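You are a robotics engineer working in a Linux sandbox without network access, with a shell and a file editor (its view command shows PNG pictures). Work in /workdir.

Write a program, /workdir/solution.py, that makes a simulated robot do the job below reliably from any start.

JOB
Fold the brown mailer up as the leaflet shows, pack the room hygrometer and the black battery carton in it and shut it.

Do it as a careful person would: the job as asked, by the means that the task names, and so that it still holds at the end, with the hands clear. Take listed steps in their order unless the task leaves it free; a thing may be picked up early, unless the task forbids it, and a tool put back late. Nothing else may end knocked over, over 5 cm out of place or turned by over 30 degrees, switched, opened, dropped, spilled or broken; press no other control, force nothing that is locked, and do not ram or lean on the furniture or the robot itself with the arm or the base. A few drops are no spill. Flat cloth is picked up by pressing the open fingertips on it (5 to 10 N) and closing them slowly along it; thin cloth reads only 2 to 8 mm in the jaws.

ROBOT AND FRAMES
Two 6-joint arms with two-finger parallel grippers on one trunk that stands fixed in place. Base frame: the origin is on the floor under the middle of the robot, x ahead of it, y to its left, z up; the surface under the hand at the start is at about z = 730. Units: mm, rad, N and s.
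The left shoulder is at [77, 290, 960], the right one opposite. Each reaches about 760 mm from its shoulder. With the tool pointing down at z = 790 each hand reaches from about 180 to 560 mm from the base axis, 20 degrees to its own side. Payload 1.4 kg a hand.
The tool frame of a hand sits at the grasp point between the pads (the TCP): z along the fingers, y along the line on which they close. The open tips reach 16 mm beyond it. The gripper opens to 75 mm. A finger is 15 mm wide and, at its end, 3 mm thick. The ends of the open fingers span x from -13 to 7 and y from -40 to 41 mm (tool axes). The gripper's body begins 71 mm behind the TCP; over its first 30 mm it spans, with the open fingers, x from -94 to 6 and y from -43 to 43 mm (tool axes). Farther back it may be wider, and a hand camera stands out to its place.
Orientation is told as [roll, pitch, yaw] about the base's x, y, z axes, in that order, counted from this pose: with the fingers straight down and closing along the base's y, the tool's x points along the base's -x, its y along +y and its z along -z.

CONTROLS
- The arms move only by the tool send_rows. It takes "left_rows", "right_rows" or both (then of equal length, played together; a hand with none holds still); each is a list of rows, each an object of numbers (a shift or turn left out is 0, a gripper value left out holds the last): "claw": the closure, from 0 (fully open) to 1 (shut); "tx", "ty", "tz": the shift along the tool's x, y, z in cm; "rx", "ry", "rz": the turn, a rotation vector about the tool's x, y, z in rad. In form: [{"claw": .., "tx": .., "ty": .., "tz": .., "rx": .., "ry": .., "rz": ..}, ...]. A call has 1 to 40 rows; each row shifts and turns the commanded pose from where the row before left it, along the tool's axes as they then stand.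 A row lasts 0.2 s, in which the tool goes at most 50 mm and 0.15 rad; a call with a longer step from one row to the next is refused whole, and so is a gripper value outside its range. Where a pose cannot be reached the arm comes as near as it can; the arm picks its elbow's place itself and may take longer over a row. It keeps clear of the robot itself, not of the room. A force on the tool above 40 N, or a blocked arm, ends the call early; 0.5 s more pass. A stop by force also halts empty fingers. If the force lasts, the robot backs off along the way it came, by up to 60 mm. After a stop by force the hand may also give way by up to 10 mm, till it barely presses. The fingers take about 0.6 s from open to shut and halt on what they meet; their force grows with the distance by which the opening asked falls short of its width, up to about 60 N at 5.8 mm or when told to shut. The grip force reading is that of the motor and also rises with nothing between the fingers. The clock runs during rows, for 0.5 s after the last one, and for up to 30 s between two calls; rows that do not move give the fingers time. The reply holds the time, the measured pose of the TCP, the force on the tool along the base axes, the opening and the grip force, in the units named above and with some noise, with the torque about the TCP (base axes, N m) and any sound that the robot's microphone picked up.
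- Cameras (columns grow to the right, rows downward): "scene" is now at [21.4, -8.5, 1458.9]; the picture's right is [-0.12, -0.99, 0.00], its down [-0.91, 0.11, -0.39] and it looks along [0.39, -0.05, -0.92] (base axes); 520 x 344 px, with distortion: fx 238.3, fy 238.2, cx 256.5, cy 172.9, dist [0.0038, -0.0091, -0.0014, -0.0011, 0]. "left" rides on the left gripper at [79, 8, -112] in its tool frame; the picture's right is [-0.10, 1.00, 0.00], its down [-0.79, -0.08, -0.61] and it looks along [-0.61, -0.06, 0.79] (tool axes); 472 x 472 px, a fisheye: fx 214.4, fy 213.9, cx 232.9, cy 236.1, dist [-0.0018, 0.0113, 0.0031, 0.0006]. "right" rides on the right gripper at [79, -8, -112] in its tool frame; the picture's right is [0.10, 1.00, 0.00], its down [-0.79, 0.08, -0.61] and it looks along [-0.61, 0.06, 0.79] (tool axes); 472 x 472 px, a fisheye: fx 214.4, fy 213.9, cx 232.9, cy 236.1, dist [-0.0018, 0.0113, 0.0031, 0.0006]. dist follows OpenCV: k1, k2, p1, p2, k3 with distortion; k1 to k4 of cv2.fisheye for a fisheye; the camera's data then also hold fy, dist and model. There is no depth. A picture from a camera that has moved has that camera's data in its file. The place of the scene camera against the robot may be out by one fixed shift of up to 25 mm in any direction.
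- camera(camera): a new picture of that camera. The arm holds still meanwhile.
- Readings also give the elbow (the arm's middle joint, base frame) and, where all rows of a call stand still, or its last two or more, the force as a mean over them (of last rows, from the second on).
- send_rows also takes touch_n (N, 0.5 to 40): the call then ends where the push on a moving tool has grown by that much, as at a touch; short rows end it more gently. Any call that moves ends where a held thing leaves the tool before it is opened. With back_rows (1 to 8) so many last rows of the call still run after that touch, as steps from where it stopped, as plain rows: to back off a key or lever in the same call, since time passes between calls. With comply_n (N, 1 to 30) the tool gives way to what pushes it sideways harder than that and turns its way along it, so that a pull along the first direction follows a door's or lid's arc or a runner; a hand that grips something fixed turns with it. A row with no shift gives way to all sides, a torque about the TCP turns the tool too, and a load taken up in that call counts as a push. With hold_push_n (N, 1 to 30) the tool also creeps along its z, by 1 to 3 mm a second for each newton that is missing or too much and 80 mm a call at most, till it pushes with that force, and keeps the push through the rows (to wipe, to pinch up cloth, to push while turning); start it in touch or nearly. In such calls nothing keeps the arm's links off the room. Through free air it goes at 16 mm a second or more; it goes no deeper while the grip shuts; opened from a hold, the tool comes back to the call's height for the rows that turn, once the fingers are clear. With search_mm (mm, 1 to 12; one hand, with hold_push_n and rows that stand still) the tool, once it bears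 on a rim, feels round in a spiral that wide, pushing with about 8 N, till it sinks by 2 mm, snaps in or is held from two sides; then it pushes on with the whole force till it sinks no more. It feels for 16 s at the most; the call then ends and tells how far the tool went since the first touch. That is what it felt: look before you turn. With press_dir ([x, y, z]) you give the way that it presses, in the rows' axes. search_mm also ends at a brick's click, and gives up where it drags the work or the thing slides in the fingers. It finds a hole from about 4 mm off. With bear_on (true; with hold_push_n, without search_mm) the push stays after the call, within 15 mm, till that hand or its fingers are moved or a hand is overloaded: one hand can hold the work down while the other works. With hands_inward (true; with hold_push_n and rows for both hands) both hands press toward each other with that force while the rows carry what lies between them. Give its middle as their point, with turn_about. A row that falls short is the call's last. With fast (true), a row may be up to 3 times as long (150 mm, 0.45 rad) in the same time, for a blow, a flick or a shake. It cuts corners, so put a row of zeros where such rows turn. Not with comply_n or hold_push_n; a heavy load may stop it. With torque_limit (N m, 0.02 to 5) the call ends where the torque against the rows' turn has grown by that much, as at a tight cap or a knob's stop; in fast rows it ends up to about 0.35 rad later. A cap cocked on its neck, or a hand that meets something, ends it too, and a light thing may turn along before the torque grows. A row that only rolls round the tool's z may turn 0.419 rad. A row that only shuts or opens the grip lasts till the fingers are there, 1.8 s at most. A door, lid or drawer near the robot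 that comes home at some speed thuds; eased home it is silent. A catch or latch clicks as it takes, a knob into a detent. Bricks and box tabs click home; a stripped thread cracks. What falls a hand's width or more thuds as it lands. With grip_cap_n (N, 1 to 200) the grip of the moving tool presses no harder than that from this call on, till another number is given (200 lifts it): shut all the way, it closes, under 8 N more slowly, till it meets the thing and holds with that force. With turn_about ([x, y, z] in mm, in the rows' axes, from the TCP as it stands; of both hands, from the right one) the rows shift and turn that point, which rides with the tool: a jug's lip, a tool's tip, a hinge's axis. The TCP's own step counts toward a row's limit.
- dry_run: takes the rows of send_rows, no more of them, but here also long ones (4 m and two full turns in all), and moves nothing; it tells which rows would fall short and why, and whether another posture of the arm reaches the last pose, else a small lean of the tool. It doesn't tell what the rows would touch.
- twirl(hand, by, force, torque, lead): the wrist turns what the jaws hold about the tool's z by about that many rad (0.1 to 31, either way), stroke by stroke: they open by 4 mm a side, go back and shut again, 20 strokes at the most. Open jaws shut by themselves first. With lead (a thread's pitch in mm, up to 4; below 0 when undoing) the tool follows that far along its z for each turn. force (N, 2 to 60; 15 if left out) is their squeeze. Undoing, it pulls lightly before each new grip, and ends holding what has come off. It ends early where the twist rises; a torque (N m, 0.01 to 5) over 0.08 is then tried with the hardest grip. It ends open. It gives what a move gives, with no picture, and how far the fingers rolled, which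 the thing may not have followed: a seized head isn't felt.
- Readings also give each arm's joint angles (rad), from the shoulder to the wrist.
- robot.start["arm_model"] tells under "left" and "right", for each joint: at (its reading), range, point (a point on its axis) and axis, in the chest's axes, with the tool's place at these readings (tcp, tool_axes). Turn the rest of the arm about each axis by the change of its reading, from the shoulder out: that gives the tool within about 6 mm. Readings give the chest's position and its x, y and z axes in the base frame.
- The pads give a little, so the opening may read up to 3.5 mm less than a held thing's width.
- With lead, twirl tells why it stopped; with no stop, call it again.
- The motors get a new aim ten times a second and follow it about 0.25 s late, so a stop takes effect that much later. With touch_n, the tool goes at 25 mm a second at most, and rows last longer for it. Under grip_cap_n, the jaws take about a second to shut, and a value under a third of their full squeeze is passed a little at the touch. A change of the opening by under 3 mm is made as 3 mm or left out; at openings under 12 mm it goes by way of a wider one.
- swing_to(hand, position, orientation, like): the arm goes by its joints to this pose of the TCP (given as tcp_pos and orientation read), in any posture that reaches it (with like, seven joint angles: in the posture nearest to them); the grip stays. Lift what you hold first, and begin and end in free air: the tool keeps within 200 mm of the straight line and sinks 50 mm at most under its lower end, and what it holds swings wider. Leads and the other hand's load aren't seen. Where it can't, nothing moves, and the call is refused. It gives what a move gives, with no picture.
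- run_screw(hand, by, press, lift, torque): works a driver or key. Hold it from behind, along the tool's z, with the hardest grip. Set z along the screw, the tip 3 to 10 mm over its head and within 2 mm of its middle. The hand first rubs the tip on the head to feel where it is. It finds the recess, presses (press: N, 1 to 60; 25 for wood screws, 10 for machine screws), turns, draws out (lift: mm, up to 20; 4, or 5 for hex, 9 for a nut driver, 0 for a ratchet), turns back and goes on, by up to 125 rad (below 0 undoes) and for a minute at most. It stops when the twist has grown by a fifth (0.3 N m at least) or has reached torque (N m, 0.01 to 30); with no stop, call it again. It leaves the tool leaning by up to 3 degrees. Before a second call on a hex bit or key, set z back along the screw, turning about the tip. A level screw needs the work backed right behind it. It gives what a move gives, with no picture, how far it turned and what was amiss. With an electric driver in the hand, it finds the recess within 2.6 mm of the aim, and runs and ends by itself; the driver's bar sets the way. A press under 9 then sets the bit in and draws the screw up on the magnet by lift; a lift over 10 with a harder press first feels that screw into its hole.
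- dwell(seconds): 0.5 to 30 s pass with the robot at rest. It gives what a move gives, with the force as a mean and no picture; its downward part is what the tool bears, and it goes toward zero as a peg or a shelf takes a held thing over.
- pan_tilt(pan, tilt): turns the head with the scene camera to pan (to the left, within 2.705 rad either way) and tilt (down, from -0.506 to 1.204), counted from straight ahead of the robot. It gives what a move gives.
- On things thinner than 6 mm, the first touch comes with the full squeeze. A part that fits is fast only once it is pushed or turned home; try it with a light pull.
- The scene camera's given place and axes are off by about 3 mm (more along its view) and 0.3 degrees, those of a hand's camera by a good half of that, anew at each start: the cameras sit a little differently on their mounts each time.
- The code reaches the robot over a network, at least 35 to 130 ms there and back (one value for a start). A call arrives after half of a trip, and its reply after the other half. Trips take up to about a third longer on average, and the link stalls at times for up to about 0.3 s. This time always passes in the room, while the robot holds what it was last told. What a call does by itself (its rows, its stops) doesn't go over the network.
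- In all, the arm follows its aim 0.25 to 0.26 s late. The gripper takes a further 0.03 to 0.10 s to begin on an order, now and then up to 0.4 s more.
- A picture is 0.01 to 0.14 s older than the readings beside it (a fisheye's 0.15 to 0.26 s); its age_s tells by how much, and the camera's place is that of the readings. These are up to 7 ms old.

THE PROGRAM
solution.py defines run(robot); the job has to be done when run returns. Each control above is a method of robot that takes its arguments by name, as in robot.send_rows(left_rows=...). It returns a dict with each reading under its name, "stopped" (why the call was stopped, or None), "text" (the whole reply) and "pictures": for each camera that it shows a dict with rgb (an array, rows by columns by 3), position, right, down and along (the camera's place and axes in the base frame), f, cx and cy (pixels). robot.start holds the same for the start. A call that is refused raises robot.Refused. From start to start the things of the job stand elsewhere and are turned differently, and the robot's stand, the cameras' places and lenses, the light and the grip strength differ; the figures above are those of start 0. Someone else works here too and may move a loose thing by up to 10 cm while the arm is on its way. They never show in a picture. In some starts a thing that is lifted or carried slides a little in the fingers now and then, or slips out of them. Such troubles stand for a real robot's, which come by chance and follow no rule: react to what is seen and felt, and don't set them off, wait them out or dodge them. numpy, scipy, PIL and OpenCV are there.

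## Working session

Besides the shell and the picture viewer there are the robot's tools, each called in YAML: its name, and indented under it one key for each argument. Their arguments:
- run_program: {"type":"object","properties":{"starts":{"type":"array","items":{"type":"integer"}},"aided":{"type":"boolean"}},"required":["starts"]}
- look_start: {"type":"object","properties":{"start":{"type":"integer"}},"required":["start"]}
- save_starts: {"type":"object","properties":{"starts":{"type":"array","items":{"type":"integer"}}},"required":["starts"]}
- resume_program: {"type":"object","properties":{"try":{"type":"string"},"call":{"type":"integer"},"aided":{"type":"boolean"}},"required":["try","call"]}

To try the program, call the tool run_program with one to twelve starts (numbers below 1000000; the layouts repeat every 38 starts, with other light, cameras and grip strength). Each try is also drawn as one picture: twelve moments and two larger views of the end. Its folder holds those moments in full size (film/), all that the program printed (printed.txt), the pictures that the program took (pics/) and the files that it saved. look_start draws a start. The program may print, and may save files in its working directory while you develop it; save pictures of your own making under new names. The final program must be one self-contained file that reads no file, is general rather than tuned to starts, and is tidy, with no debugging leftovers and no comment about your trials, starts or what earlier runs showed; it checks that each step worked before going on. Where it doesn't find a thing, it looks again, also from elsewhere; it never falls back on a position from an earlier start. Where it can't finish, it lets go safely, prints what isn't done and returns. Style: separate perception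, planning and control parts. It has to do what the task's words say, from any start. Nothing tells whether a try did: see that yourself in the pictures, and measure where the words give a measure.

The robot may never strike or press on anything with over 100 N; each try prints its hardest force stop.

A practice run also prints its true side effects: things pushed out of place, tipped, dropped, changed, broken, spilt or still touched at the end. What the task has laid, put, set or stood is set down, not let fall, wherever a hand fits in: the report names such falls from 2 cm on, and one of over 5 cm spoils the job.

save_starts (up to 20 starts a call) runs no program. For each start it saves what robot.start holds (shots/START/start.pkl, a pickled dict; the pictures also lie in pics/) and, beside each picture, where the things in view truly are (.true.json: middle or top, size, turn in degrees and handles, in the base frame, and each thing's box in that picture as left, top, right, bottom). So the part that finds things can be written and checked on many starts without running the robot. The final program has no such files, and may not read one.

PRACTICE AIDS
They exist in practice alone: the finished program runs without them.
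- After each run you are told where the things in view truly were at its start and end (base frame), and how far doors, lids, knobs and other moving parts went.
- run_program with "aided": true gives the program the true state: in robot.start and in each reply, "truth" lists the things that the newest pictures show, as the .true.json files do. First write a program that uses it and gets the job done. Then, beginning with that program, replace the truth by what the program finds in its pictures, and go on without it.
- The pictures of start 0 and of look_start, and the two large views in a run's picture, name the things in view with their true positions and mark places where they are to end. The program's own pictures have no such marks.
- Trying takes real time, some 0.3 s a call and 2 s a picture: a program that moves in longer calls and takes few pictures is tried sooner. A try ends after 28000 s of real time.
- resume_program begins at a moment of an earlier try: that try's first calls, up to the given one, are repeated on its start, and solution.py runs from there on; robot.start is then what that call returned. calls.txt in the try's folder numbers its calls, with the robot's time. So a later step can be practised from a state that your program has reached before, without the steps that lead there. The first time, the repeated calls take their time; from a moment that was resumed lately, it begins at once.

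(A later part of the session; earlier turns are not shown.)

```bash
cd /workdir; cat solution.py; wc -l src/*.py dev/*.py; cat src/x.py
```

```text
import sys; sys.path.insert(0,'/workdir/src')
from x import *
@guard
def run(robot):
    s=Dev(robot,(65,192))
    crease_tuck(s,'right');s.mark('creased')
    fold_tuck(s,'left');s.mark('wedge')
    if not OFF and s.ang['T']<90: return
    close_lid(s,'left')
   160 src/a_geometry.py
   377 src/b_fit.py
   194 src/d_control.py
   120 src/dev.py
   235 src/x.py
    34 dev/cam.py
    11 dev/coll.py
    38 dev/fitc.py
    10 dev/fitk.py
    33 dev/h0.py
    80 dev/h1.py
   122 dev/h2.py
   138 dev/h3.py
    56 dev/kin.py
    23 dev/kin0.py
    17 dev/mont.py
     8 dev/reach.py
    31 dev/st3.py
    69 dev/steps.py
    26 dev/t1.py
    10 dev/t10.py
    18 dev/t11.py
    16 dev/t12.py
    17 dev/t13.py
    21 dev/t14.py
     8 dev/t1g.py
    50 dev/t2.py
    15 dev/t20.py
    14 dev/t3.py
     9 dev/t4.py
    15 dev/t5.py
    45 dev/t6.py
    21 dev/t7.py
    15 dev/t8.py
     9 dev/t9.py
   141 dev/vis.py
  2206 total
from dev import *
K=Key
SIGN={'left':-1.0,'right':1.0};PRE={'left':'l','right':'r'}
def sided(h,yaw,out=0,lean_v=0): return tool(yaw*SIGN[h],-out*SIGN[h],lean_v)
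def at(h,u,v,z): return vec(u*SIGN[h],v,z)
def park(s,h,z=930):
    b=s.belief;p=b.axes.T@(vec(300,330*SIDE[h],z)-b.origin)
    return K(p,b.axes.T@TOOL_DOWN,NO_FORCE,75,tip=TIP,swing=True)
def wallpt(u,r,th,off=0,sv=-1):
    return vec(u,sv*(66.5+r*np.cos(rad(th))-off*np.sin(rad(th))),1.4+r*np.sin(rad(th))+off*np.cos(rad(th)))
def known(s,doubt=4,**f):
    s.belief.expect(doubt,**{k:(v if OFF else s.ang.get(k,v)) for k,v in f.items()})
def drag(s,goal,yaw):
    b=s.belief;spin=(yaw-deg(b.mean[2])+180)%360-180;shift=b.axes.T@(vec(*goal,TABLE_Z)-b.origin);base=b.axes.T@about(UP,-90)
    mid=base@vec(0,np.clip(370-(b.origin[0]+goal[0])/2,-30,40),0)
    P={h:mid+about(UP,-spin/2)@base@at(h,112,0,2.8) for h in SIDE}
    s.play({h:[K(P[h]+UP*50,base@sided(h,60,14,8),NO_FORCE,75,TIP,swing=True)] for h in SIDE})
    for h in SIDE: s.look(h)
    s.play({h:[K(P[h]+UP*8,gap=0),K(P[h],rows=2),K(force=-UP*6)] for h in SIDE})
    n=int(max(2,norm(shift)/15,abs(spin)/5));path=lambda h,t:about(UP,spin*t)@P[h]+shift*t
    s.play({h:[K(path(h,k/n),force=3.6*unit(path(h,k/n)-path(h,(k-1)/n))-UP*6,rows=1) for k in range(1,n+1)] for h in SIDE},rest=2)
    s.play({h:[K(s.where(h)[0]*vec(1,1,0)+UP*2.8,force=-UP*3,rows=2),K(s.where(h)[0]*vec(1,1,0)+UP*60,force=NO_FORCE),K(gap=75,rows=2)] for h in SIDE})
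    b.mean[:3]=*goal,b.mean[2]+rad(spin);b.disturb(8,3)
    for h in SIDE: s.look(h)
def pinch(s,h,u,top=42,dn=22,cap=17):
    out=-Y;axis=np.cross(out,UP);R0=sided(h,90,15);sg=-np.sign(R0[:,1]@out);R=lambda a:about(axis,a)@R0
    F=s.belief.folds['F'];gap=63*np.cos(rad(F))+5;edge=vec(u,-66.5-63*np.cos(rad(F)),0);lean=-4
    s.move(h,K(edge+out*14+UP*30,R(lean),NO_FORCE,75,vec(6,-sg*37.5,16),swing=True));s.look(h)
    s.trim(h,K(edge+out*8+UP*12,gap=gap,tip=vec(6,-sg*gap/2,16)))
    s.move(h,K(edge+out*8,rows=2),K(force=-UP*6,rows=2),K(edge-out*9,force=-UP*6-out*5,rows=4),K(force=-UP*dn-out*5),K(force=-UP*dn,rows=1))
    m=lambda:0 if OFF else s.torque(h)@axis
    o=f'   lean {lean}:{m():.2f}'
    for k in range(12):
        if m()<.1: break
        lean+=.6;s.move(h,K(axes=R(lean)));o+=f' {lean:.1f}:{m():.2f}'
    say(o)
    s.move(h,K(gap=0,rows=1),rest=1,grip_cap_n=7)
    pg=vec(6,sg*(gap if OFF else s.gap(h))/2,16);p1=s.aim(h,pg)[0]
    s.move(h,K(p1,R(lean+3),tip=pg,rows=2),rest=0)
    s.move(h,K(p1,R(lean+10),rows=3),grip_cap_n=cap,rest=0)
    s.move(h,K(p1,R(lean+top)),rest=0)
    if F<9:
        s.move(h,K(p1,gap=75,tip=vec(6,sg*37.5,16),force=-UP*12,rows=2),K(p1+UP*20,force=NO_FORCE),K(p1+UP*45,R(5)))
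        known(s,F=.55*(top+F)-11);s.belief.disturb(6,2);see(s,h);return
    d=63*np.sin(rad(F))-1;lam=lean+top+3;s.skip=('F',);off=p1-vec(u,-66.5,2.8)
    def st(g): return K(wallpt(u,63-np.hypot(g,d),lam+deg(np.arctan2(d,g)),1.4)+off*vec(1,0,0),R(lean+top),-UP*7,g,vec(6,sg*g/2,16),rows=2)
    s.move(h,K(force=-UP*10,gap=54,tip=vec(6,sg*27,16),rows=2))
    s.move(h,*map(st,(42,30,20,12,6,0)),grip_cap_n=200,rest=3)
    s.move(h,K(wallpt(u,63-d,105),R(15)),K(wallpt(u,63-d,85),R(0),-UP*2),K(gap=50,rows=2),K(wallpt(u,85,90),force=NO_FORCE),K(gap=75,rows=1))
    known(s,F=65);s.belief.disturb(12,3);see(s,h);s.skip=()
def see(s,h):
    for name,doubt in ((h,0),(h,15),('scene',25)):
        s.belief.disturb(doubt,doubt/4);fit=s.look(name)
        if OFF or fit.quality>.33: break
def shut(s,h,cap=200):
    for k in range(4):
        if OFF or s.gap(h)<4.5 and s.reply[h+'_finger_force']>.6*min(cap,55): return
        s.move(h,*([K(gap=9,rows=2)] if s.gap(h)<4.5 else []),K(gap=0,rows=1),rest=3,grip_cap_n=cap)
def grip_front(s,h,uu=70):
    u=uu*SIGN[h];R=sided(h,90,28);s.skip=('F',)
    s.move(h,K(vec(u,-76,80),R,NO_FORCE,60,TIP));s.trim(h,K(vec(u,-76,28)))
    s.move(h,K(vec(u,-66.5,28),gap=0,rows=5),K(force=-UP*8),grip_cap_n=200,rest=2);shut(s,h);known(s,F=90);s.belief.disturb(3,1)
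def carry(s,h,goal,yaw):
    b=s.belief;spin=(yaw-deg(b.mean[2])+180)%360-180;shift=b.axes.T@(vec(*goal,TABLE_Z)-b.origin);p,R=s.aim(h);T=about(UP,spin);f=b.axes.T@s.arms[h].force
    s.move(h,K(force=NO_FORCE),K(T@p+shift,T@R,pace=10),K(force=f),rest=2)
    b.mean[:3]=*goal,b.mean[2]+rad(spin);b.disturb(6,3)
def overfold(s,h,top=48):
    p,R=s.aim(h);hinge=vec(p[0],-66.5,1.4);go=lambda a:K(hinge+about(-X,a)@(p-hinge),about(-X,a)@R)
    top=max(a for a in range(0,top+1,2) if joint_margin(s.joints(h,go(a).p,go(a).axes))>.04);say('top',top)
    s.move(h,go(20),go(top),rest=2);s.move(h,go(20),go(0))
def ear(s,h,name,rho,r,e,off=-4.5):
    sv=-1 if name[1]=='f' else 1;f={**s.belief.folds,name:e}
    p=on_panel(name,f,SIGN[h]*(104.9+rho),sv*(66.5+r),off);return p,panel_frames(f)[0][INDEX[name]][:,2]
def sweep(s,h,n,R,rho,r,top):
    def key(e,f=1,**k):
        p,nn=ear(s,h,n,rho,r,e);return K(p,R(e),nn*f,**k)
    es=np.linspace(0,top,9)
    s.move(h,*map(key,es),rest=2)
    s.move(h,*[key(e,0) for e in np.linspace(top,.5*top-20,5)[1:]])
    known(s,**{n:.5*top})
def front_ear(s,h,top=168):
    n=PRE[h]+'fe';s.skip=(n,);R=lambda e:sided(h,np.interp(e,(0,180),(-55,90)),22)
    s.move(h,K(ear(s,h,n,45,110,-20)[0],R(0),NO_FORCE,75,TIP,swing=True));s.look(h)
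    s.move(h,K(ear(s,h,n,45,22,-20)[0],gap=0))
    sweep(s,h,n,R,45,22,top)
    s.move(h,K(s.aim(h)[0]+at(h,15,0,80)),K(gap=75,rows=2));s.look(h);s.skip=()
def tilt(s,h,a):
    p,R=s.aim(h);pivot=at(h,108.3,0,0);T=about(Y*SIGN[h],a)
    return K(pivot+T@(p-pivot),T@R,-UP*3),K(p,R,s.belief.axes.T@s.arms[h].force)
def flat_back_ear(s,h,top=168):
    n=PRE[h]+'be';o=OTHER[h];s.skip=(n,);R=lambda e:sided(h,0,np.interp(e,(90,170),(48,25)),0)
    s.move(h,K(at(h,205,92,45),R(0),NO_FORCE,75,TIP,swing=True));s.look(h)
    s.trim(h,K(at(h,195,92,11),gap=0))
    up,down=tilt(s,o,10);s.move(o,up,rest=2)
    s.move(h,K(at(h,143,92,11)),rest=2);s.move(o,down)
    def key(e,f=1.5,**k):
        p,nn=ear(s,h,n,40,25,e);return K(p,R(e),nn*f,**k)
    es=np.linspace(25,top,8)
    s.move(h,*map(key,es),key(top,3),rest=2)
    s.move(h,*[key(e,0) for e in (140,115,90,65)],K(at(h,135,90,100)),K(gap=75,rows=2))
    known(s,**{n:.5*top});s.look(h);s.skip=()
def grip_back_ear(s,h,lean):
    n=PRE[h]+'be';s.skip=(n,PRE[h]+'fe');tip=vec(-2,0,6)
    def pose(e=None):
        f=dict(s.belief.folds);f[n]=e or f[n];return on_panel(n,f,SIGN[h]*(104.9+42),66.5+24)
    lean=next(l for l in range(lean,30,2) if joint_margin(s.joints(h,pose()+UP*42,sided(h,0,-3,l),tip))>.12);R=sided(h,0,-3,lean);say('lean',lean)
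    s.move(h,K(pose()+UP*42,R,NO_FORCE,75,tip,swing=True));s.look(h)
    s.trim(h,K(pose(),gap=50),K(pose(90),gap=10,rows=4));shut(s,h);s.move(h,K(force=-UP*8));known(s,**{n:90})
def turn_back(s,h,B):
    p,R=s.aim(h);hinge=vec(p[0],66.5,1.4);by=B-s.belief.folds['B'];n=int(abs(by)/10+1)
    s.move(h,*[K(hinge+about(X,a)@(p-hinge),about(X,a)@R) for a in np.linspace(0,by,n+1)[1:]],rest=2)
    known(s,B=B);s.belief.disturb(5,2)
def let_go(s,h,by=60,gap=40):
    p,R=s.aim(h);s.move(h,K(force=NO_FORCE),K(gap=gap,rows=3),K(p-R[:,2]*by),K(gap=75,rows=2))
def raise_back(s,h):
    o=OTHER[h]
    grip_back_ear(s,o,-12);turn_back(s,o,50)
    grip_back_ear(s,h,-6);let_go(s,o,70);turn_back(s,h,88);s.move(h,K(force=-UP*10));stand(s,h,'B',o)
def let_go_front(s,h,F=72):
    p=s.aim(h)[0];s.move(h,K(force=NO_FORCE),K(p-Y*8,gap=50,rows=3),K(p-Y*10+UP*70),K(gap=75,rows=1));known(s,F=F);s.look(h)
def back_ear(s,h,top=160):
    n=PRE[h]+'be';s.skip=(n,);R=lambda e:sided(h,np.interp(e,(20,120),(0,70)),np.interp(e,(60,150),(48,30)),np.interp(e,(0,90),(0,25)))
    s.move(h,K(at(h,205,85,60),R(0),NO_FORCE,75,TIP,swing=True));s.look(h)
    s.move(h,K(at(h,190,85,35),gap=0),K(ear(s,h,n,45,32,-18)[0]))
    sweep(s,h,n,R,45,32,top)
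    s.move(h,K(at(h,175,25,70)),K(gap=75,rows=2));s.look(h);s.skip=()
def roll_pose(h,a):
    o=np.interp(a,(0,50,104),(0,36,90));t=np.interp(a,(0,50,104,195,270),(0,7,7,95,90));f={PRE[h]+'o':o,PRE[h]+'t':t,PRE[h]+'i':a-o-t}
    return on_panel(PRE[h]+'i',f,SIGN[h]*226,-8,-1.4),panel_frames(f)[0][INDEX[PRE[h]+'i']][:,2],f
def firm(s,h):
    for k in range(3):
        if OFF or s.reply[h+'_finger_force']>50: break
        s.move(h,K(),grip_cap_n=25);s.move(h,K(),rest=2,grip_cap_n=200)
def clamp_ears(s,h):
    o=OTHER[h];s.skip=(PRE[h]+'fe',PRE[h]+'be');R=sided(h,0,0,22);p=at(h,105,3,14)
    s.move(h,K(p-R[:,2]*95,R,NO_FORCE,75,TIP,swing=True));s.look(h)
    s.trim(h,K(p,gap=40),K(gap=0,rows=5),rest=4,grip_cap_n=12);s.move(h,K(force=-UP*8))
    let_go(s,o,70);s.move(o,K(at(o,90,-76,110),sided(o,90,28),swing=True));s.look(o);grip_front(s,o,75);s.mark('clamp')
    stand(s,o,'F',h)
    s.move(h,K(force=NO_FORCE),rest=1);s.move(h,K(),rest=2,grip_cap_n=200);firm(s,h)
    let_go_front(s,o,88);carry(s,h,(392,25),-90);s.move(h,K(force=-UP*8));s.look(o)
def under_chain(s,h,lv=21):
    o=OTHER[h];s.skip=tuple(PRE[h]+k for k in('o','t','i','fe','be'));R=lambda out:sided(h,0,out,lv)
    s.move(h,K(at(h,275,-8,50),R(48),NO_FORCE,75,TIP,swing=True));s.look(h)
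    s.trim(h,K(at(h,265,-8,11),gap=0))
    up,down=tilt(s,o,8);s.move(o,up,rest=2)
    s.move(h,K(at(h,215,-8,11)),rest=2);s.move(o,down)
def roll_key(h,a,lv=21):
    p,nn,f=roll_pose(h,a);g=np.interp(a,(50,110),(0,64));out=45;push=np.interp(a,(0,100,125,180),(1,2,4,5))
    if a>=170:
        d=at(h,110,-8,18)-p;g=min(75,norm(d));out=deg(np.arctan2(-d[2],abs(d[0])))*np.interp(a,(235,265),(1,0));push*=np.interp(a,(180,240),(1,0))
    return K(p,sided(h,0,out,lv),nn*push,g,vec(0,SIGN[h]*g/2,16),rows=3)
def roll(s,h):
    under_chain(s,h);key=lambda a:roll_key(h,a);o=OTHER[h];down,level=tilt(s,o,-3);down.force=-UP*10;s.move(o,down)
    for part in ((20,40,60),(80,100,120),(140,155,170),(185,200),(215,230),(245,260)):
        s.move(h,*map(key,part));s.belief.expect(5,**roll_pose(h,part[-1])[2])
    s.move(o,level);s.mark('rolled')
def seat(s,h,v=-8,lv=21):
    s.move(h,K(at(h,100,v,18),sided(h,0,0,lv),NO_FORCE,28,TIP,rows=2))
    for attempt in range(3):
        heard=''
        for k in range(4):
            s.move(h,K(gap=22,force=NO_FORCE,rows=2),K(at(h,104,v,18)),K(gap=0,rows=2),rest=4,grip_cap_n=200);heard+=s.reply['text']
            if s.gap(h)<10.5: break
        s.move(h,K(s.where(h)[0]),rest=3,grip_cap_n=7);heard+=s.reply['text']
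        for f in (8,14,19):
            s.move(h,K(force=-UP*f),rest=3);heard+=s.reply['text']
            if 'click' in heard: break
        if 'click' in heard: break
    s.belief.expect(3,**{PRE[h]+'o':90,PRE[h]+'t':82,PRE[h]+'i':98})
def press_wall(s,h,f=8,v=-12):
    s.move(h,K(at(h,105,v,95),sided(h,90,8),NO_FORCE,75,TIP,swing=True));s.look(h)
    s.trim(h,K(at(h,105,v,72),gap=50),K(at(h,105,v,66)),K(force=-UP*f),rest=2)
def leave_wall(s,h):
    s.move(h,K(force=NO_FORCE),K(gap=40,rows=4),K(at(h,105,-8,110)),K(gap=75),rest=2,grip_cap_n=200);s.look(h)
def hold_wall(s,h):
    s.move(h,K(at(h,104.5,-8,14),force=NO_FORCE,gap=30,rows=4),K(gap=0,rows=3),K(force=-UP*8),rest=3,grip_cap_n=200);firm(s,h)
def stand(s,h,name,eye,goal=88.5):
    sv=-1 if name=='F' else 1
    for k in range(3):
        s.look(eye);by=goal-s.belief.folds[name]
        if abs(by)<1: return
        p,R=s.aim(h);hinge=vec(p[0],66.5*sv,1.4);T=about(X*sv,by);s.move(h,K(hinge+T@(p-hinge),T@R),rest=2);s.belief.expect(2,**{name:goal})
def lidpt(s,u,d,off=0): return on_panel('L',s.belief.folds,u,129.4+d,off)
def grip_lid(s,h,u=72):
    s.skip=('L','T',PRE[h]+'w');R=sided(h,90,45);p=lidpt(s,u*SIGN[h],112)
    s.move(h,K(p-R[:,2]*105,R,NO_FORCE,75,TIP,swing=True));s.look(h);p=lidpt(s,u*SIGN[h],112)
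    s.trim(h,K(p),K(gap=0,rows=4),K(force=-UP*10),rest=2,grip_cap_n=200);shut(s,h)
def wing(s,h,e,w=42,d=85,off=-4.5):
    n=PRE[h]+'w';f={**s.belief.folds,n:e}
    return on_panel(n,f,SIGN[h]*(97.1+w),129.4+d,off),panel_frames(f)[0][INDEX[n]][:,2]
def fold_wing(s,h,top=170):
    n=PRE[h]+'w';s.skip=(n,);R=lambda e:sided(h,np.interp(e,(0,60,170),(70,60,0)),np.interp(e,(0,90,170),(45,40,15)),np.interp(e,(60,160),(0,48)))
    p=wing(s,h,-25)[0]
    s.move(h,K(p-R(0)[:,2]*70,R(0),NO_FORCE,75,TIP,swing=True));s.look(h)
    s.trim(h,K(gap=0,rows=3),K(wing(s,h,-25)[0]))
    def key(e,f=3):
        p,nn=wing(s,h,e);return K(p,R(e),nn*f)
    s.move(h,*[key(e,5) for e in (0,20,40,60,80,100,120,140,155,top)],key(top,7),rest=2)
    s.move(h,*[key(e,0) for e in (140,115,90,65)],K(at(h,150,10,210)),K(gap=75,rows=2))
    known(s,**{n:.52*top});s.look(h);s.skip=()
def tuckpt(L,T,u,rho,off=0): return on_panel('T',{**dict.fromkeys(FOLDS,0),'B':90,'L':L,'T':T},u,259+rho,off)
def crease_tuck(s,h,top=74):
    s.skip=('L','T');R=sided(h,90,45);u=62*SIGN[h];L=s.belief.folds['L']+s.belief.folds['B']-90
    key=lambda a,**k:K(tuckpt(L,a-L,u,18),about(X,a)@R,**k)
    s.move(h,K(force=NO_FORCE),K(gap=20,rows=2))
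    s.trim(h,key(L,gap=20),K(gap=0,rows=2),K(force=-UP*6),rest=2,grip_cap_n=200);shut(s,h)
    s.move(h,*map(key,np.linspace(L,top,6)[1:]),rest=2);s.belief.expect(4,T=top-6,L=4)
def follow(s,h,keys,gain=.8,**kw):
    arm=s.arms[h]
    for key in keys:
        arm.bias=np.clip(arm.bias+gain*(arm.wanted-arm.q),-.16,.16);s.move(h,key,**kw)
def wedge(h,L,T,lv,u=0,rho=44,extra=0,out=45):
    R=about(X,lv)@sided(h,90,out);p=tuckpt(L,T,u,rho,-1.4)
    across=about(X,lv)@Y;normal=about(X,L)@Y
    g=min(75,(tuckpt(L,0,u,0,-1.4)-p)@normal/(across@normal)+extra);sg=-np.sign(R[:,1]@Y)
    return p,R,g,vec(5,sg*g/2,16)
def grip_wing(s,h,lv=64):
    n=PRE[h]+'w';s.skip=(n,);R=sided(h,0,0,lv);p=lambda:wing(s,h,s.belief.folds[n],36,48,0)[0]
    s.move(h,K(p()-R[:,2]*60,R,NO_FORCE,75,TIP,swing=True));s.look(h)
    s.trim(h,K(p(),gap=40),K(gap=0,rows=4),rest=2,grip_cap_n=200);shut(s,h);s.move(h,K(force=-UP*8))
def wedge_key(h,L,T,lv,extra,f=NO_FORCE,out=45,**k):
    p,R,g,tip=wedge(h,L,T,lv,extra=extra,out=out);return K(p,R,f,g,tip,**k)
def lid_angle(s): return s.belief.folds['L']+s.belief.folds['B']-90
def fold_tuck(s,h):
    o=OTHER[h];s.skip=('L','T')
    k=wedge_key(h,lid_angle(s),s.belief.folds['T'],0,50);s.move(h,K(k.p+vec(90*SIGN[h],-15,35),k.axes,NO_FORCE,75,k.tip,swing=True),K(k.p+UP*18));s.look(h)
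    L,T0=lid_angle(s),s.belief.folds['T'];s.trim(h,wedge_key(h,L,T0,0,50),K(force=-UP*3))
    let_go(s,o,75,16);s.move(o,K(at(o,250,-40,200),sided(o,40,30,20),swing=True))
    follow(s,h,[wedge_key(h,np.interp(T,(T0,118),(L,10)),T,np.interp(T,(T0,110),(0,-16)),np.interp(T,(70,118),(30,6)),-UP*3,rows=2) for T in np.linspace(T0,118,7)])
    follow(s,h,[wedge_key(h,10,120,-16,0,-UP*3,rows=2)],rest=3)
def close_lid(s,h):
    s.skip=('L','T');s.arms[h].bias*=.4
    follow(s,h,[wedge_key(h,L,120,-26+L,0,out=np.interp(L,(20,70),(45,25))) for L in (20,30,40,50,60,67,74)],gain=0)
    s.mark('in')
```

```bash
cd /workdir; cat src/d_control.py; cat src/dev.py
```

```text
from b_fit import *

# ============================================================================================
# Control: keyframes in the box frame, played on soft joints
# ============================================================================================

JOINT_STIFFNESS = vec(78, 75, 75, 15, 13, 10)
JOINT_PLAY = vec(0.004, 0.020, 0.015, 0.012, 0.011, 0.009)
OPEN = 75.0
TIP = vec(1, 0, 16)
NO_FORCE = np.zeros(3)


class Trouble(Exception):
    """A step did not go as planned."""


class Key:
    """A keyframe: the tool's point `tip` at p with these axes, pushing with `force`, the jaws at `gap`.
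    What is left out stays. The way there is straight, or by the joints with swing."""

    def __init__(self, p=None, axes=None, force=None, gap=None, tip=None, rows=None, pace=20, swing=False):
        self.p, self.axes, self.force, self.gap, self.tip = p, axes, force, gap, tip
        self.rows, self.pace, self.swing = rows, pace, swing


class Arm:
    """What one arm has been told. Its command leads the wanted joint angles by the bend that the
    wanted force causes and by the friction's dead band."""

    def __init__(self, hand, reply):
        self.hand, self.gap, self.tip = hand, OPEN, TIP
        self.restart(*read_pose(reply, hand))

    def restart(self, p, axes):
        self.command = p, axes
        self.q = self.wanted = self.loaded = solve_joints(self.hand, p, axes)
        self.drift, self.bias, self.force = np.zeros(6), np.zeros(6), NO_FORCE

    def lead(self, q, force, tip):
        p, axes, points, joints = chain(self.hand, q)
        loaded = q + self.bias + np.cross(joints, p + axes @ tip - points) @ force / 1000 / JOINT_STIFFNESS
        self.drift = np.clip(self.drift + (loaded - self.loaded) / 0.002, -1, 1)
        self.wanted, self.loaded, self.force, self.tip = q, loaded, force, tip
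        return chain(self.hand, loaded + self.drift * JOINT_PLAY)[:2]

    def rows_needed(self, p, axes):
        return max(norm(p - self.command[0]) / 49, norm(rotvec_of(self.command[1].T @ axes)) / 0.147)

    def rows_to(self, p, axes, gap, count):
        start, start_axes = self.command
        spin, rows = rotvec_of(start_axes.T @ axes) / count, []
        for k in range(count):
            shift = (start_axes @ turn(spin * k)).T @ (p - start) / count / 10
            rows.append(dict(zip(("tx", "ty", "tz", "rx", "ry", "rz", "claw"), map(float, [*shift, *spin, np.clip(1 - gap / OPEN, 0, 1)]))))
        self.command, self.gap = (p, axes), gap
        return rows


class Rig:
    """The robot, with what is believed about it and about the box."""

    def __init__(self, robot):
        self.robot, self.reply, self.belief = robot, robot.start, Belief()
        self.arms = {hand: Arm(hand, robot.start) for hand in SIDE}

    def in_box(self, hand, q, tip):
        p, axes = self.belief.true_pose(hand, q)
        return self.belief.axes.T @ (p + axes @ tip - self.belief.origin), self.belief.axes.T @ axes

    def where(self, hand, tip=None):
        arm = self.arms[hand]
        return self.in_box(hand, arm.q, arm.tip if tip is None else tip)

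    def aim(self, hand, tip=None):
        arm = self.arms[hand]
        return self.in_box(hand, arm.wanted, arm.tip if tip is None else tip)

    def gap(self, hand):
        return self.reply[hand + "_finger_gap"]

    def torque(self, hand):
        return self.belief.axes.T @ self.reply[hand + "_wrist_torque"]

    def joints(self, hand, p, axes, tip=TIP):
        axes = self.belief.axes @ axes
        return self.belief.joints_for(hand, self.belief.origin + self.belief.axes @ p - axes @ tip, axes,
                                      self.arms[hand].wanted)

    def plan(self, hand, keys):
        """One state of the arm for each row: joints, force, tip and gap."""
        arm, states = self.arms[hand], []
        q, force, tip, gap = arm.wanted, arm.force, arm.tip, arm.gap

        def reach(p, axes):
            joints = self.joints(hand, p, axes, tip)
            if joint_margin(joints) < 0:
                raise Trouble(f"the {hand} hand cannot reach {np.round(p)}")
            return joints

        for key in keys:
            tip = tip if key.tip is None else vec(*key.tip)
            p, axes = self.in_box(hand, q, tip)
            shift = np.zeros(3) if key.p is None else vec(*key.p) - p
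            spin = np.zeros(3) if key.axes is None else rotvec_of(axes.T @ key.axes)
            push = np.zeros(3) if key.force is None else self.belief.axes @ vec(*key.force) - force
            widen = 0 if key.gap is None else key.gap - gap
            stride = reach(p + shift, axes @ turn(spin)) - q
            count = key.rows or int(np.ceil(max(0.1, norm(shift) / (35 if key.swing else key.pace), norm(spin) / 0.12,
                                                norm(push) / 5, np.abs(stride).max() / 0.12)))
            for t in np.arange(1, count + 1) / count:
                joints = q + stride * t if key.swing else reach(p + shift * t, axes @ turn(spin * t))
                states.append((joints, force + push * t, tip, gap + widen * t))
            q, force, gap = q + stride, force + push, gap + widen
        return states

    def play(self, keys, rest=1, carrying=False, **options):
        """Plays keyframes for one or both hands, then rests for some rows. Card that slides in the
        jaws ends a call early; unless something is being carried, the rest is then played on."""
        plans = {hand: self.plan(hand, keys[hand]) for hand in keys}
        for hand in keys:
            if any(key.swing for key in keys[hand]):
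                self.arms[hand].bias, self.belief.residue[hand] = np.zeros(6), np.zeros(6)
        k, length = 0, max(map(len, plans.values())) + rest
        while k < length:
            rows, played = {hand: [] for hand in plans}, []
            while k < length and len(played) < 32:
                states = {hand: plan[min(k, len(plan) - 1)] for hand, plan in plans.items()}
                goals = {hand: self.arms[hand].lead(*states[hand][:3]) for hand in plans}
                count = int(np.ceil(max(0.1, *(self.arms[hand].rows_needed(*goals[hand]) for hand in plans))))
                for hand in plans:
                    rows[hand] += self.arms[hand].rows_to(*goals[hand], states[hand][3], count)
                k += 1
                played += [k] * count
            stop = self.send(rows, options)
            if not stop:
                continue
            for hand, arm in self.arms.items():
                if hand in keys or self.reply["stopped"]:
                    arm.command = read_pose(self.reply, hand)
            if carrying or "left the tool" not in stop:
                for hand in keys:
                    self.arms[hand].restart(*read_pose(self.reply, hand))
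                raise Trouble(stop)
            k, options = min(played[int(re.search(r"\d+", stop).group()) - 1], length - 1), {}
            plans = {hand: plans.get(hand) or self.plan(hand, [Key()]) for hand in SIDE}

    def send(self, rows, options):
        """Returns why the rows were cut short, if they were."""
        self.read(self.robot.send_rows(**{hand + "_rows": rows[hand] for hand in rows}, **options))
        return self.reply["stopped"] or ("a pose was out of reach" if "out of reach" in self.reply["text"] else None)

    def read(self, reply):
        self.reply = reply
        for hand, arm in self.arms.items():
            q = solve_joints(hand, *read_pose(reply, hand))
            arm.q = arm.wanted if q is None else q

    def move(self, hand, *keys, **options):
        self.play({hand: keys}, **options)

    def trim(self, hand, *keys, **options):
        """Moves on from rest in free air, making up for what the arm now lags."""
        arm = self.arms[hand]
        arm.bias = arm.bias + 0.8 * np.clip(arm.wanted - arm.q, -0.02, 0.02)
        self.move(hand, *(keys or [Key()]), **options)

    def view(self, name, picture=None):
        picture = picture or self.robot.camera(camera=name)["pictures"][name]
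        if name not in SIDE:
            return View(picture)
        tcp, axes = read_pose(self.reply, name)
        mount = self.belief.mount
        if mount[name] is None and self.gap(name) > OPEN - 0.6:
            mount[name] = mount_offset(picture, tcp, axes)
        return View(picture, tcp, 0.0 if mount[name] is None else axes @ mount[name])

    def look(self, name, options=({},), picture=None):
        """Updates the belief from a picture. Each option is another guess at some of the folds."""
        view = self.view(name, picture)
        q = self.arms[name].q if name in SIDE else None
        noise = 0.3 if q is None else 1 + norm(self.arms[name].force) / 10
        rows, covariance = self.belief.prior(name, q, noise)
        fits = []
        for option in options:
            guess = rows @ self.belief.mean
            guess[[9 + FOLDS.index(fold) for fold in option]] = list(option.values())
            fits.append((Fit(view, guess, covariance), option))
        fit, option = max(fits, key=lambda pair: pair[0].score())
        if fit.quality > 0.33:
            self.belief.mean[[self.belief.FOLD[FOLDS.index(fold)] for fold in option]] = list(option.values())
            self.belief.take(name, q, fit, noise)
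        return fit

"""development hooks: logging against the truth, marks, offline check"""
import os,sys,glob,pickle,traceback,linecache
from d_control import *
import d_control
sys.path.insert(0,'/workdir/dev');import coll
OFF=bool(os.environ.get('OFF'))
np.set_printoptions(precision=1,suppress=True,linewidth=200)
SHORT={'front wall':'F','back wall':'B','lid':'L','tuck flap':'T'}
for a,b in (('left','l'),('right','r')):
    SHORT.update({a+' front ear':b+'fe',a+' back ear':b+'be',a+' outer wall':b+'o',a+' wall top':b+'t',a+' inner wall':b+'i',a+' lid wing':b+'w'})
KNOWN='time_s,left_tcp_pos,left_orientation,left_force,left_mean force,left_wrist_torque,left_finger_gap,left_finger_force,left_joint angles,left_elbow,chest position,chest axes'.split(',')+['head pan, tilt']
def f3(v): return ','.join(f'{x:.0f}' for x in v).replace('-0,','0,')
def say(*a): print(*a) if OFF else print(*a,file=open('log.txt','a'))
def site():
    fr=[f for f in traceback.extract_stack() if os.path.basename(f.filename) in('e_steps.py','solution.py','x.py')]
    return f'{fr[-1].name[:9]}:{fr[-1].lineno}' if fr else ''
def draw(view,x,scale=2):
    folds=folds_of(x);ev=Evidence(view,x,folds,2);cam=view.placed(x);R,t=panel_frames(folds)
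    im=cv2.resize(view.rgb[...,::-1],None,fx=scale,fy=scale,interpolation=cv2.INTER_CUBIC)
    for i,f,rr in zip(ev.strokes,ev.flat,ev.likeness):
        uv=(cam.project(np.array([f-STROKE_HALF[i]*.4,f+STROKE_HALF[i]*.4])@R[STROKE_PANEL[i]].T+t[STROKE_PANEL[i]])+.5)*scale-.5;v=rr[3:6].max()
        cv2.line(im,*(tuple(np.round(a*16).astype(int)) for a in uv),(255,0,0) if v==UNSEEN else (0,200,0) if v>.4 else (0,0,255),1,cv2.LINE_AA,4)
    return im
def hand_points(gap):
    P=[];L=[]
    for z in (-71,-86,-101,-130,-160):
        for a in np.arange(16)*np.pi/8:
            c,n=np.cos(a),np.sin(a);m=max(abs(c),abs(n))**(.6 if z>-110 else 0);P.append((-44+(50 if z>-110 else 38)*c/m,(43 if z>-110 else 38)*n/m,z));L.append('body')
    for x in np.linspace(-85,0,5):
        for y in (-25,0,25): P.append((x,y,-71));L.append('body')
    for t in np.linspace(0,1,7): P.append((-10+t*95,0,-150+t*30));L.append('cam')
    for d in np.array(np.meshgrid(*[(-13,13)]*3)).reshape(3,-1).T: P.append(vec(88,0,-120)+d);L.append('cam')
    for z in (-20,-32,-45,-58):
        for x in np.linspace(6,max(-5+(z-16)*1.0,-85),5):
            for sg in(-1,1):
                for th in (0,min(3+.23*(16-z),44-gap/2) ): P.append((x,sg*(gap/2+th),z));L.append('fin')
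    return np.array(P,float),np.array(L)
OUT={n:np.array(PANELS[n][1],np.float32) for n in NAMES}
def clearance(p,R,gap,folds,skip=()):
    P,L=hand_points(gap);W=p+P@R.T;T,S=panel_frames(folds);best=(W[:,2].min(),L[W[:,2].argmin()],'table')
    for k,n in enumerate(NAMES):
        loc=(W-S[k])@T[k]
        for i in np.flatnonzero(np.abs(loc[:,2])<12):
            if n in skip and L[i]=='fin': continue
            d=np.hypot(max(0,-cv2.pointPolygonTest(OUT[n],(float(loc[i,0]),float(loc[i,1])),True)),loc[i,2])-1.4
            if d<best[0]: best=(d,L[i],n)
    return best
class Dev(Rig):
    cheat=False;skip=()
    def __init__(s,robot,src=None):
        if src:
            s.__dict__.update(pickle.load(open(glob.glob(f'/workdir/runs/{src[0]:03d}_*')[0]+f'/state{src[1]}.pkl','rb')));s.robot=robot;s.pics=[];return
        Rig.__init__(s,robot);s.n=0;s.pics=[];s.ang={};s.things={};s.shown={};s.tb=None;s.truth(robot.start)
    def seed(s):
        s.belief.mean[:3]=*s.tb['centre'][:2],rad(s.tb['yaw']);s.belief.disturb(3,1)
        if not OFF:
            for c in('left','right','scene'): s.look(c,picture=s.robot.start['pictures'][c])
    def mark(s,tag=''):
        if OFF: return
        d={k:v for k,v in s.__dict__.items() if k not in('robot','pics')};d['reply']={k:v for k,v in s.reply.items() if k!='pictures'}
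        pickle.dump(d,open(f'state{s.n}.pkl','wb'));say('== mark',s.n,tag)
    def truth(s,r):
        for t in r.get('truth') or []:
            s.things[t['name']]=t
            if t['name']=='brown mailer': s.tb=t
            elif 'now' in t and t['name'].startswith('brown'): s.ang[SHORT[t['name'][13:]]]=t['now']
        for e,w in (('fe','F'),('be','B')):
            got=[t for t in r.get('truth') or [] if 'now' in t]
            names={SHORT.get(t['name'][13:]):t for t in got}
            for k in ('l'+e,'r'+e):
                if w not in names and k in names and abs(names[k]['now']-90)<12 and 'axis' in names[k]: s.ang[w]=round(deg(np.arctan2(abs(names[k]['axis'][2]),np.hypot(*names[k]['axis'][:2]))),1)
    def state(s):
        if not s.tb: return ''
        b=s.belief.axes.T@(np.array(s.tb['centre'])-s.belief.origin);new={k:round(v) for k,v in s.ang.items()}
        o=f" box{b[0]:.0f},{b[1]:.0f},{b[2]:.0f},y{s.tb['yaw']-deg(s.belief.mean[2]):.0f}"+(f",t{s.tb['tilt']} " if s.tb['tilt'] else ' ')+' '.join(f'{k}={v}' for k,v in sorted(new.items()) if v!=s.shown.get(k,0));s.shown=new;return o
    def play(s,keys,**kw):
        s.clear=vec(999,999,999);s.pan=(99,'','');lead=Arm.lead
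        def spy(arm,*a):
            o=lead(arm,*a);qc={h:A.loaded+A.drift*JOINT_PLAY for h,A in s.arms.items()}
            s.clear=np.minimum(s.clear,[coll.dbody(arm.hand,qc[arm.hand]),coll.darm(qc['left'],qc['right']),100*joint_margin(qc[arm.hand])])
            if OFF: s.pan=min(s.pan,clearance(*s.in_box(arm.hand,a[0],np.zeros(3)),arm.gap,s.belief.folds,s.skip))
            return o
        Arm.lead=spy
        try: Rig.play(s,keys,**kw)
        finally: Arm.lead=lead
    def send(s,rows,options):
        if OFF:
            for A in s.arms.values(): A.q=A.wanted
            if min(s.clear*vec(1,1,2))<float(os.environ.get('CL',15)): say(site(),'clear',f3(s.clear),*(f3(s.where(h)[0]) for h in rows))
            if s.pan[0]<float(os.environ.get('PC',6)): say(site(),'PANEL',round(s.pan[0]),*s.pan[1:],*(f3(s.where(h)[0]) for h in rows))
            return
        s.n+=1;s.hands=list(rows);s.at=site();return Rig.send(s,rows,options)
    def read(s,r):
        Rig.read(s,r);s.truth(r);o=f'{s.n} {s.at}'
        note=[l[:70] for l in r['text'].split('\n') if not (l.split(':')[0].replace('right','left') in KNOWN or 'joints allow' in l or 'stops so far' in l)]
        for h in s.hands:
            (p,R),(p1,R1)=s.where(h),s.aim(h);a=deg(rotvec_of(R@R1.T))
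            o+=f" {h[0]} {f3(p)} e{f3(p-p1)}"+(f" r{f3(a)}" if norm(a)>2 else '')+f" F{f3(s.belief.axes.T@r[h+'_force'])} g{r[h+'_finger_gap']:.0f}"+(f"/{r[h+'_finger_force']:.0f}" if r[h+'_finger_force']>2 else '')
        say(o+s.state(),f'CLEAR {f3(s.clear)}' if min(s.clear)<8 else '',note or '')
    def view(s,name,picture=None):
        if picture is None:
            r=s.robot.camera(camera=name);s.n+=1;s.truth(r);picture=r['pictures'][name]
        s.v=Rig.view(s,name,picture)
        pickle.dump(dict(name=name,pic=picture,reply={k:v for k,v in s.reply.items() if k!='pictures'},belief=s.belief,arms=s.arms,ang=s.ang,tb=s.tb,things=s.things),open(f'pic{s.n:03d}{name[0]}.pkl','wb'));return s.v
    def look(s,name,options=({},),picture=None):
        if OFF: return None
        sd=np.sqrt(np.diag(s.belief.covariance))[s.belief.FOLD];fit=Rig.look(s,name,options,picture);f=s.belief.folds
        say(f"{s.n} LOOK {name[0]} q{fit.quality:.2f} c{fit.cost:.0f} n{len(fit.found)}"+(f" tip {f3(s.where(name)[0])}" if name in SIDE else '')+s.state(),*(f'{k}~{f[k]:.0f}({s.ang.get(k,0):.0f})' for k,d in zip(FOLDS,sd) if d>2.5 or abs(f[k]-s.ang.get(k,f[k]))>2.5))
        cv2.imwrite(f'fit{s.n:03d}{name[0]}.png',draw(s.v,fit.x))
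        if s.cheat:
            for k,v in s.ang.items(): s.belief.expect(1,**{k:v})
        return fit
class Fake:
    def __init__(s,c=(400,0),yaw=-90):
        s.start=pickle.load(open('/workdir/shots/0/start.pkl','rb'));s.start['truth']=[dict(name='brown mailer',centre=[*c,731],yaw=yaw,tilt=0)]
def guard(f):
    def run(robot):
        try: f(robot)
        except Exception as e: say('EXC',repr(e)[:200],[f'{f.name}:{f.lineno}' for f in traceback.extract_tb(e.__traceback__)[1:]])
    return run
```

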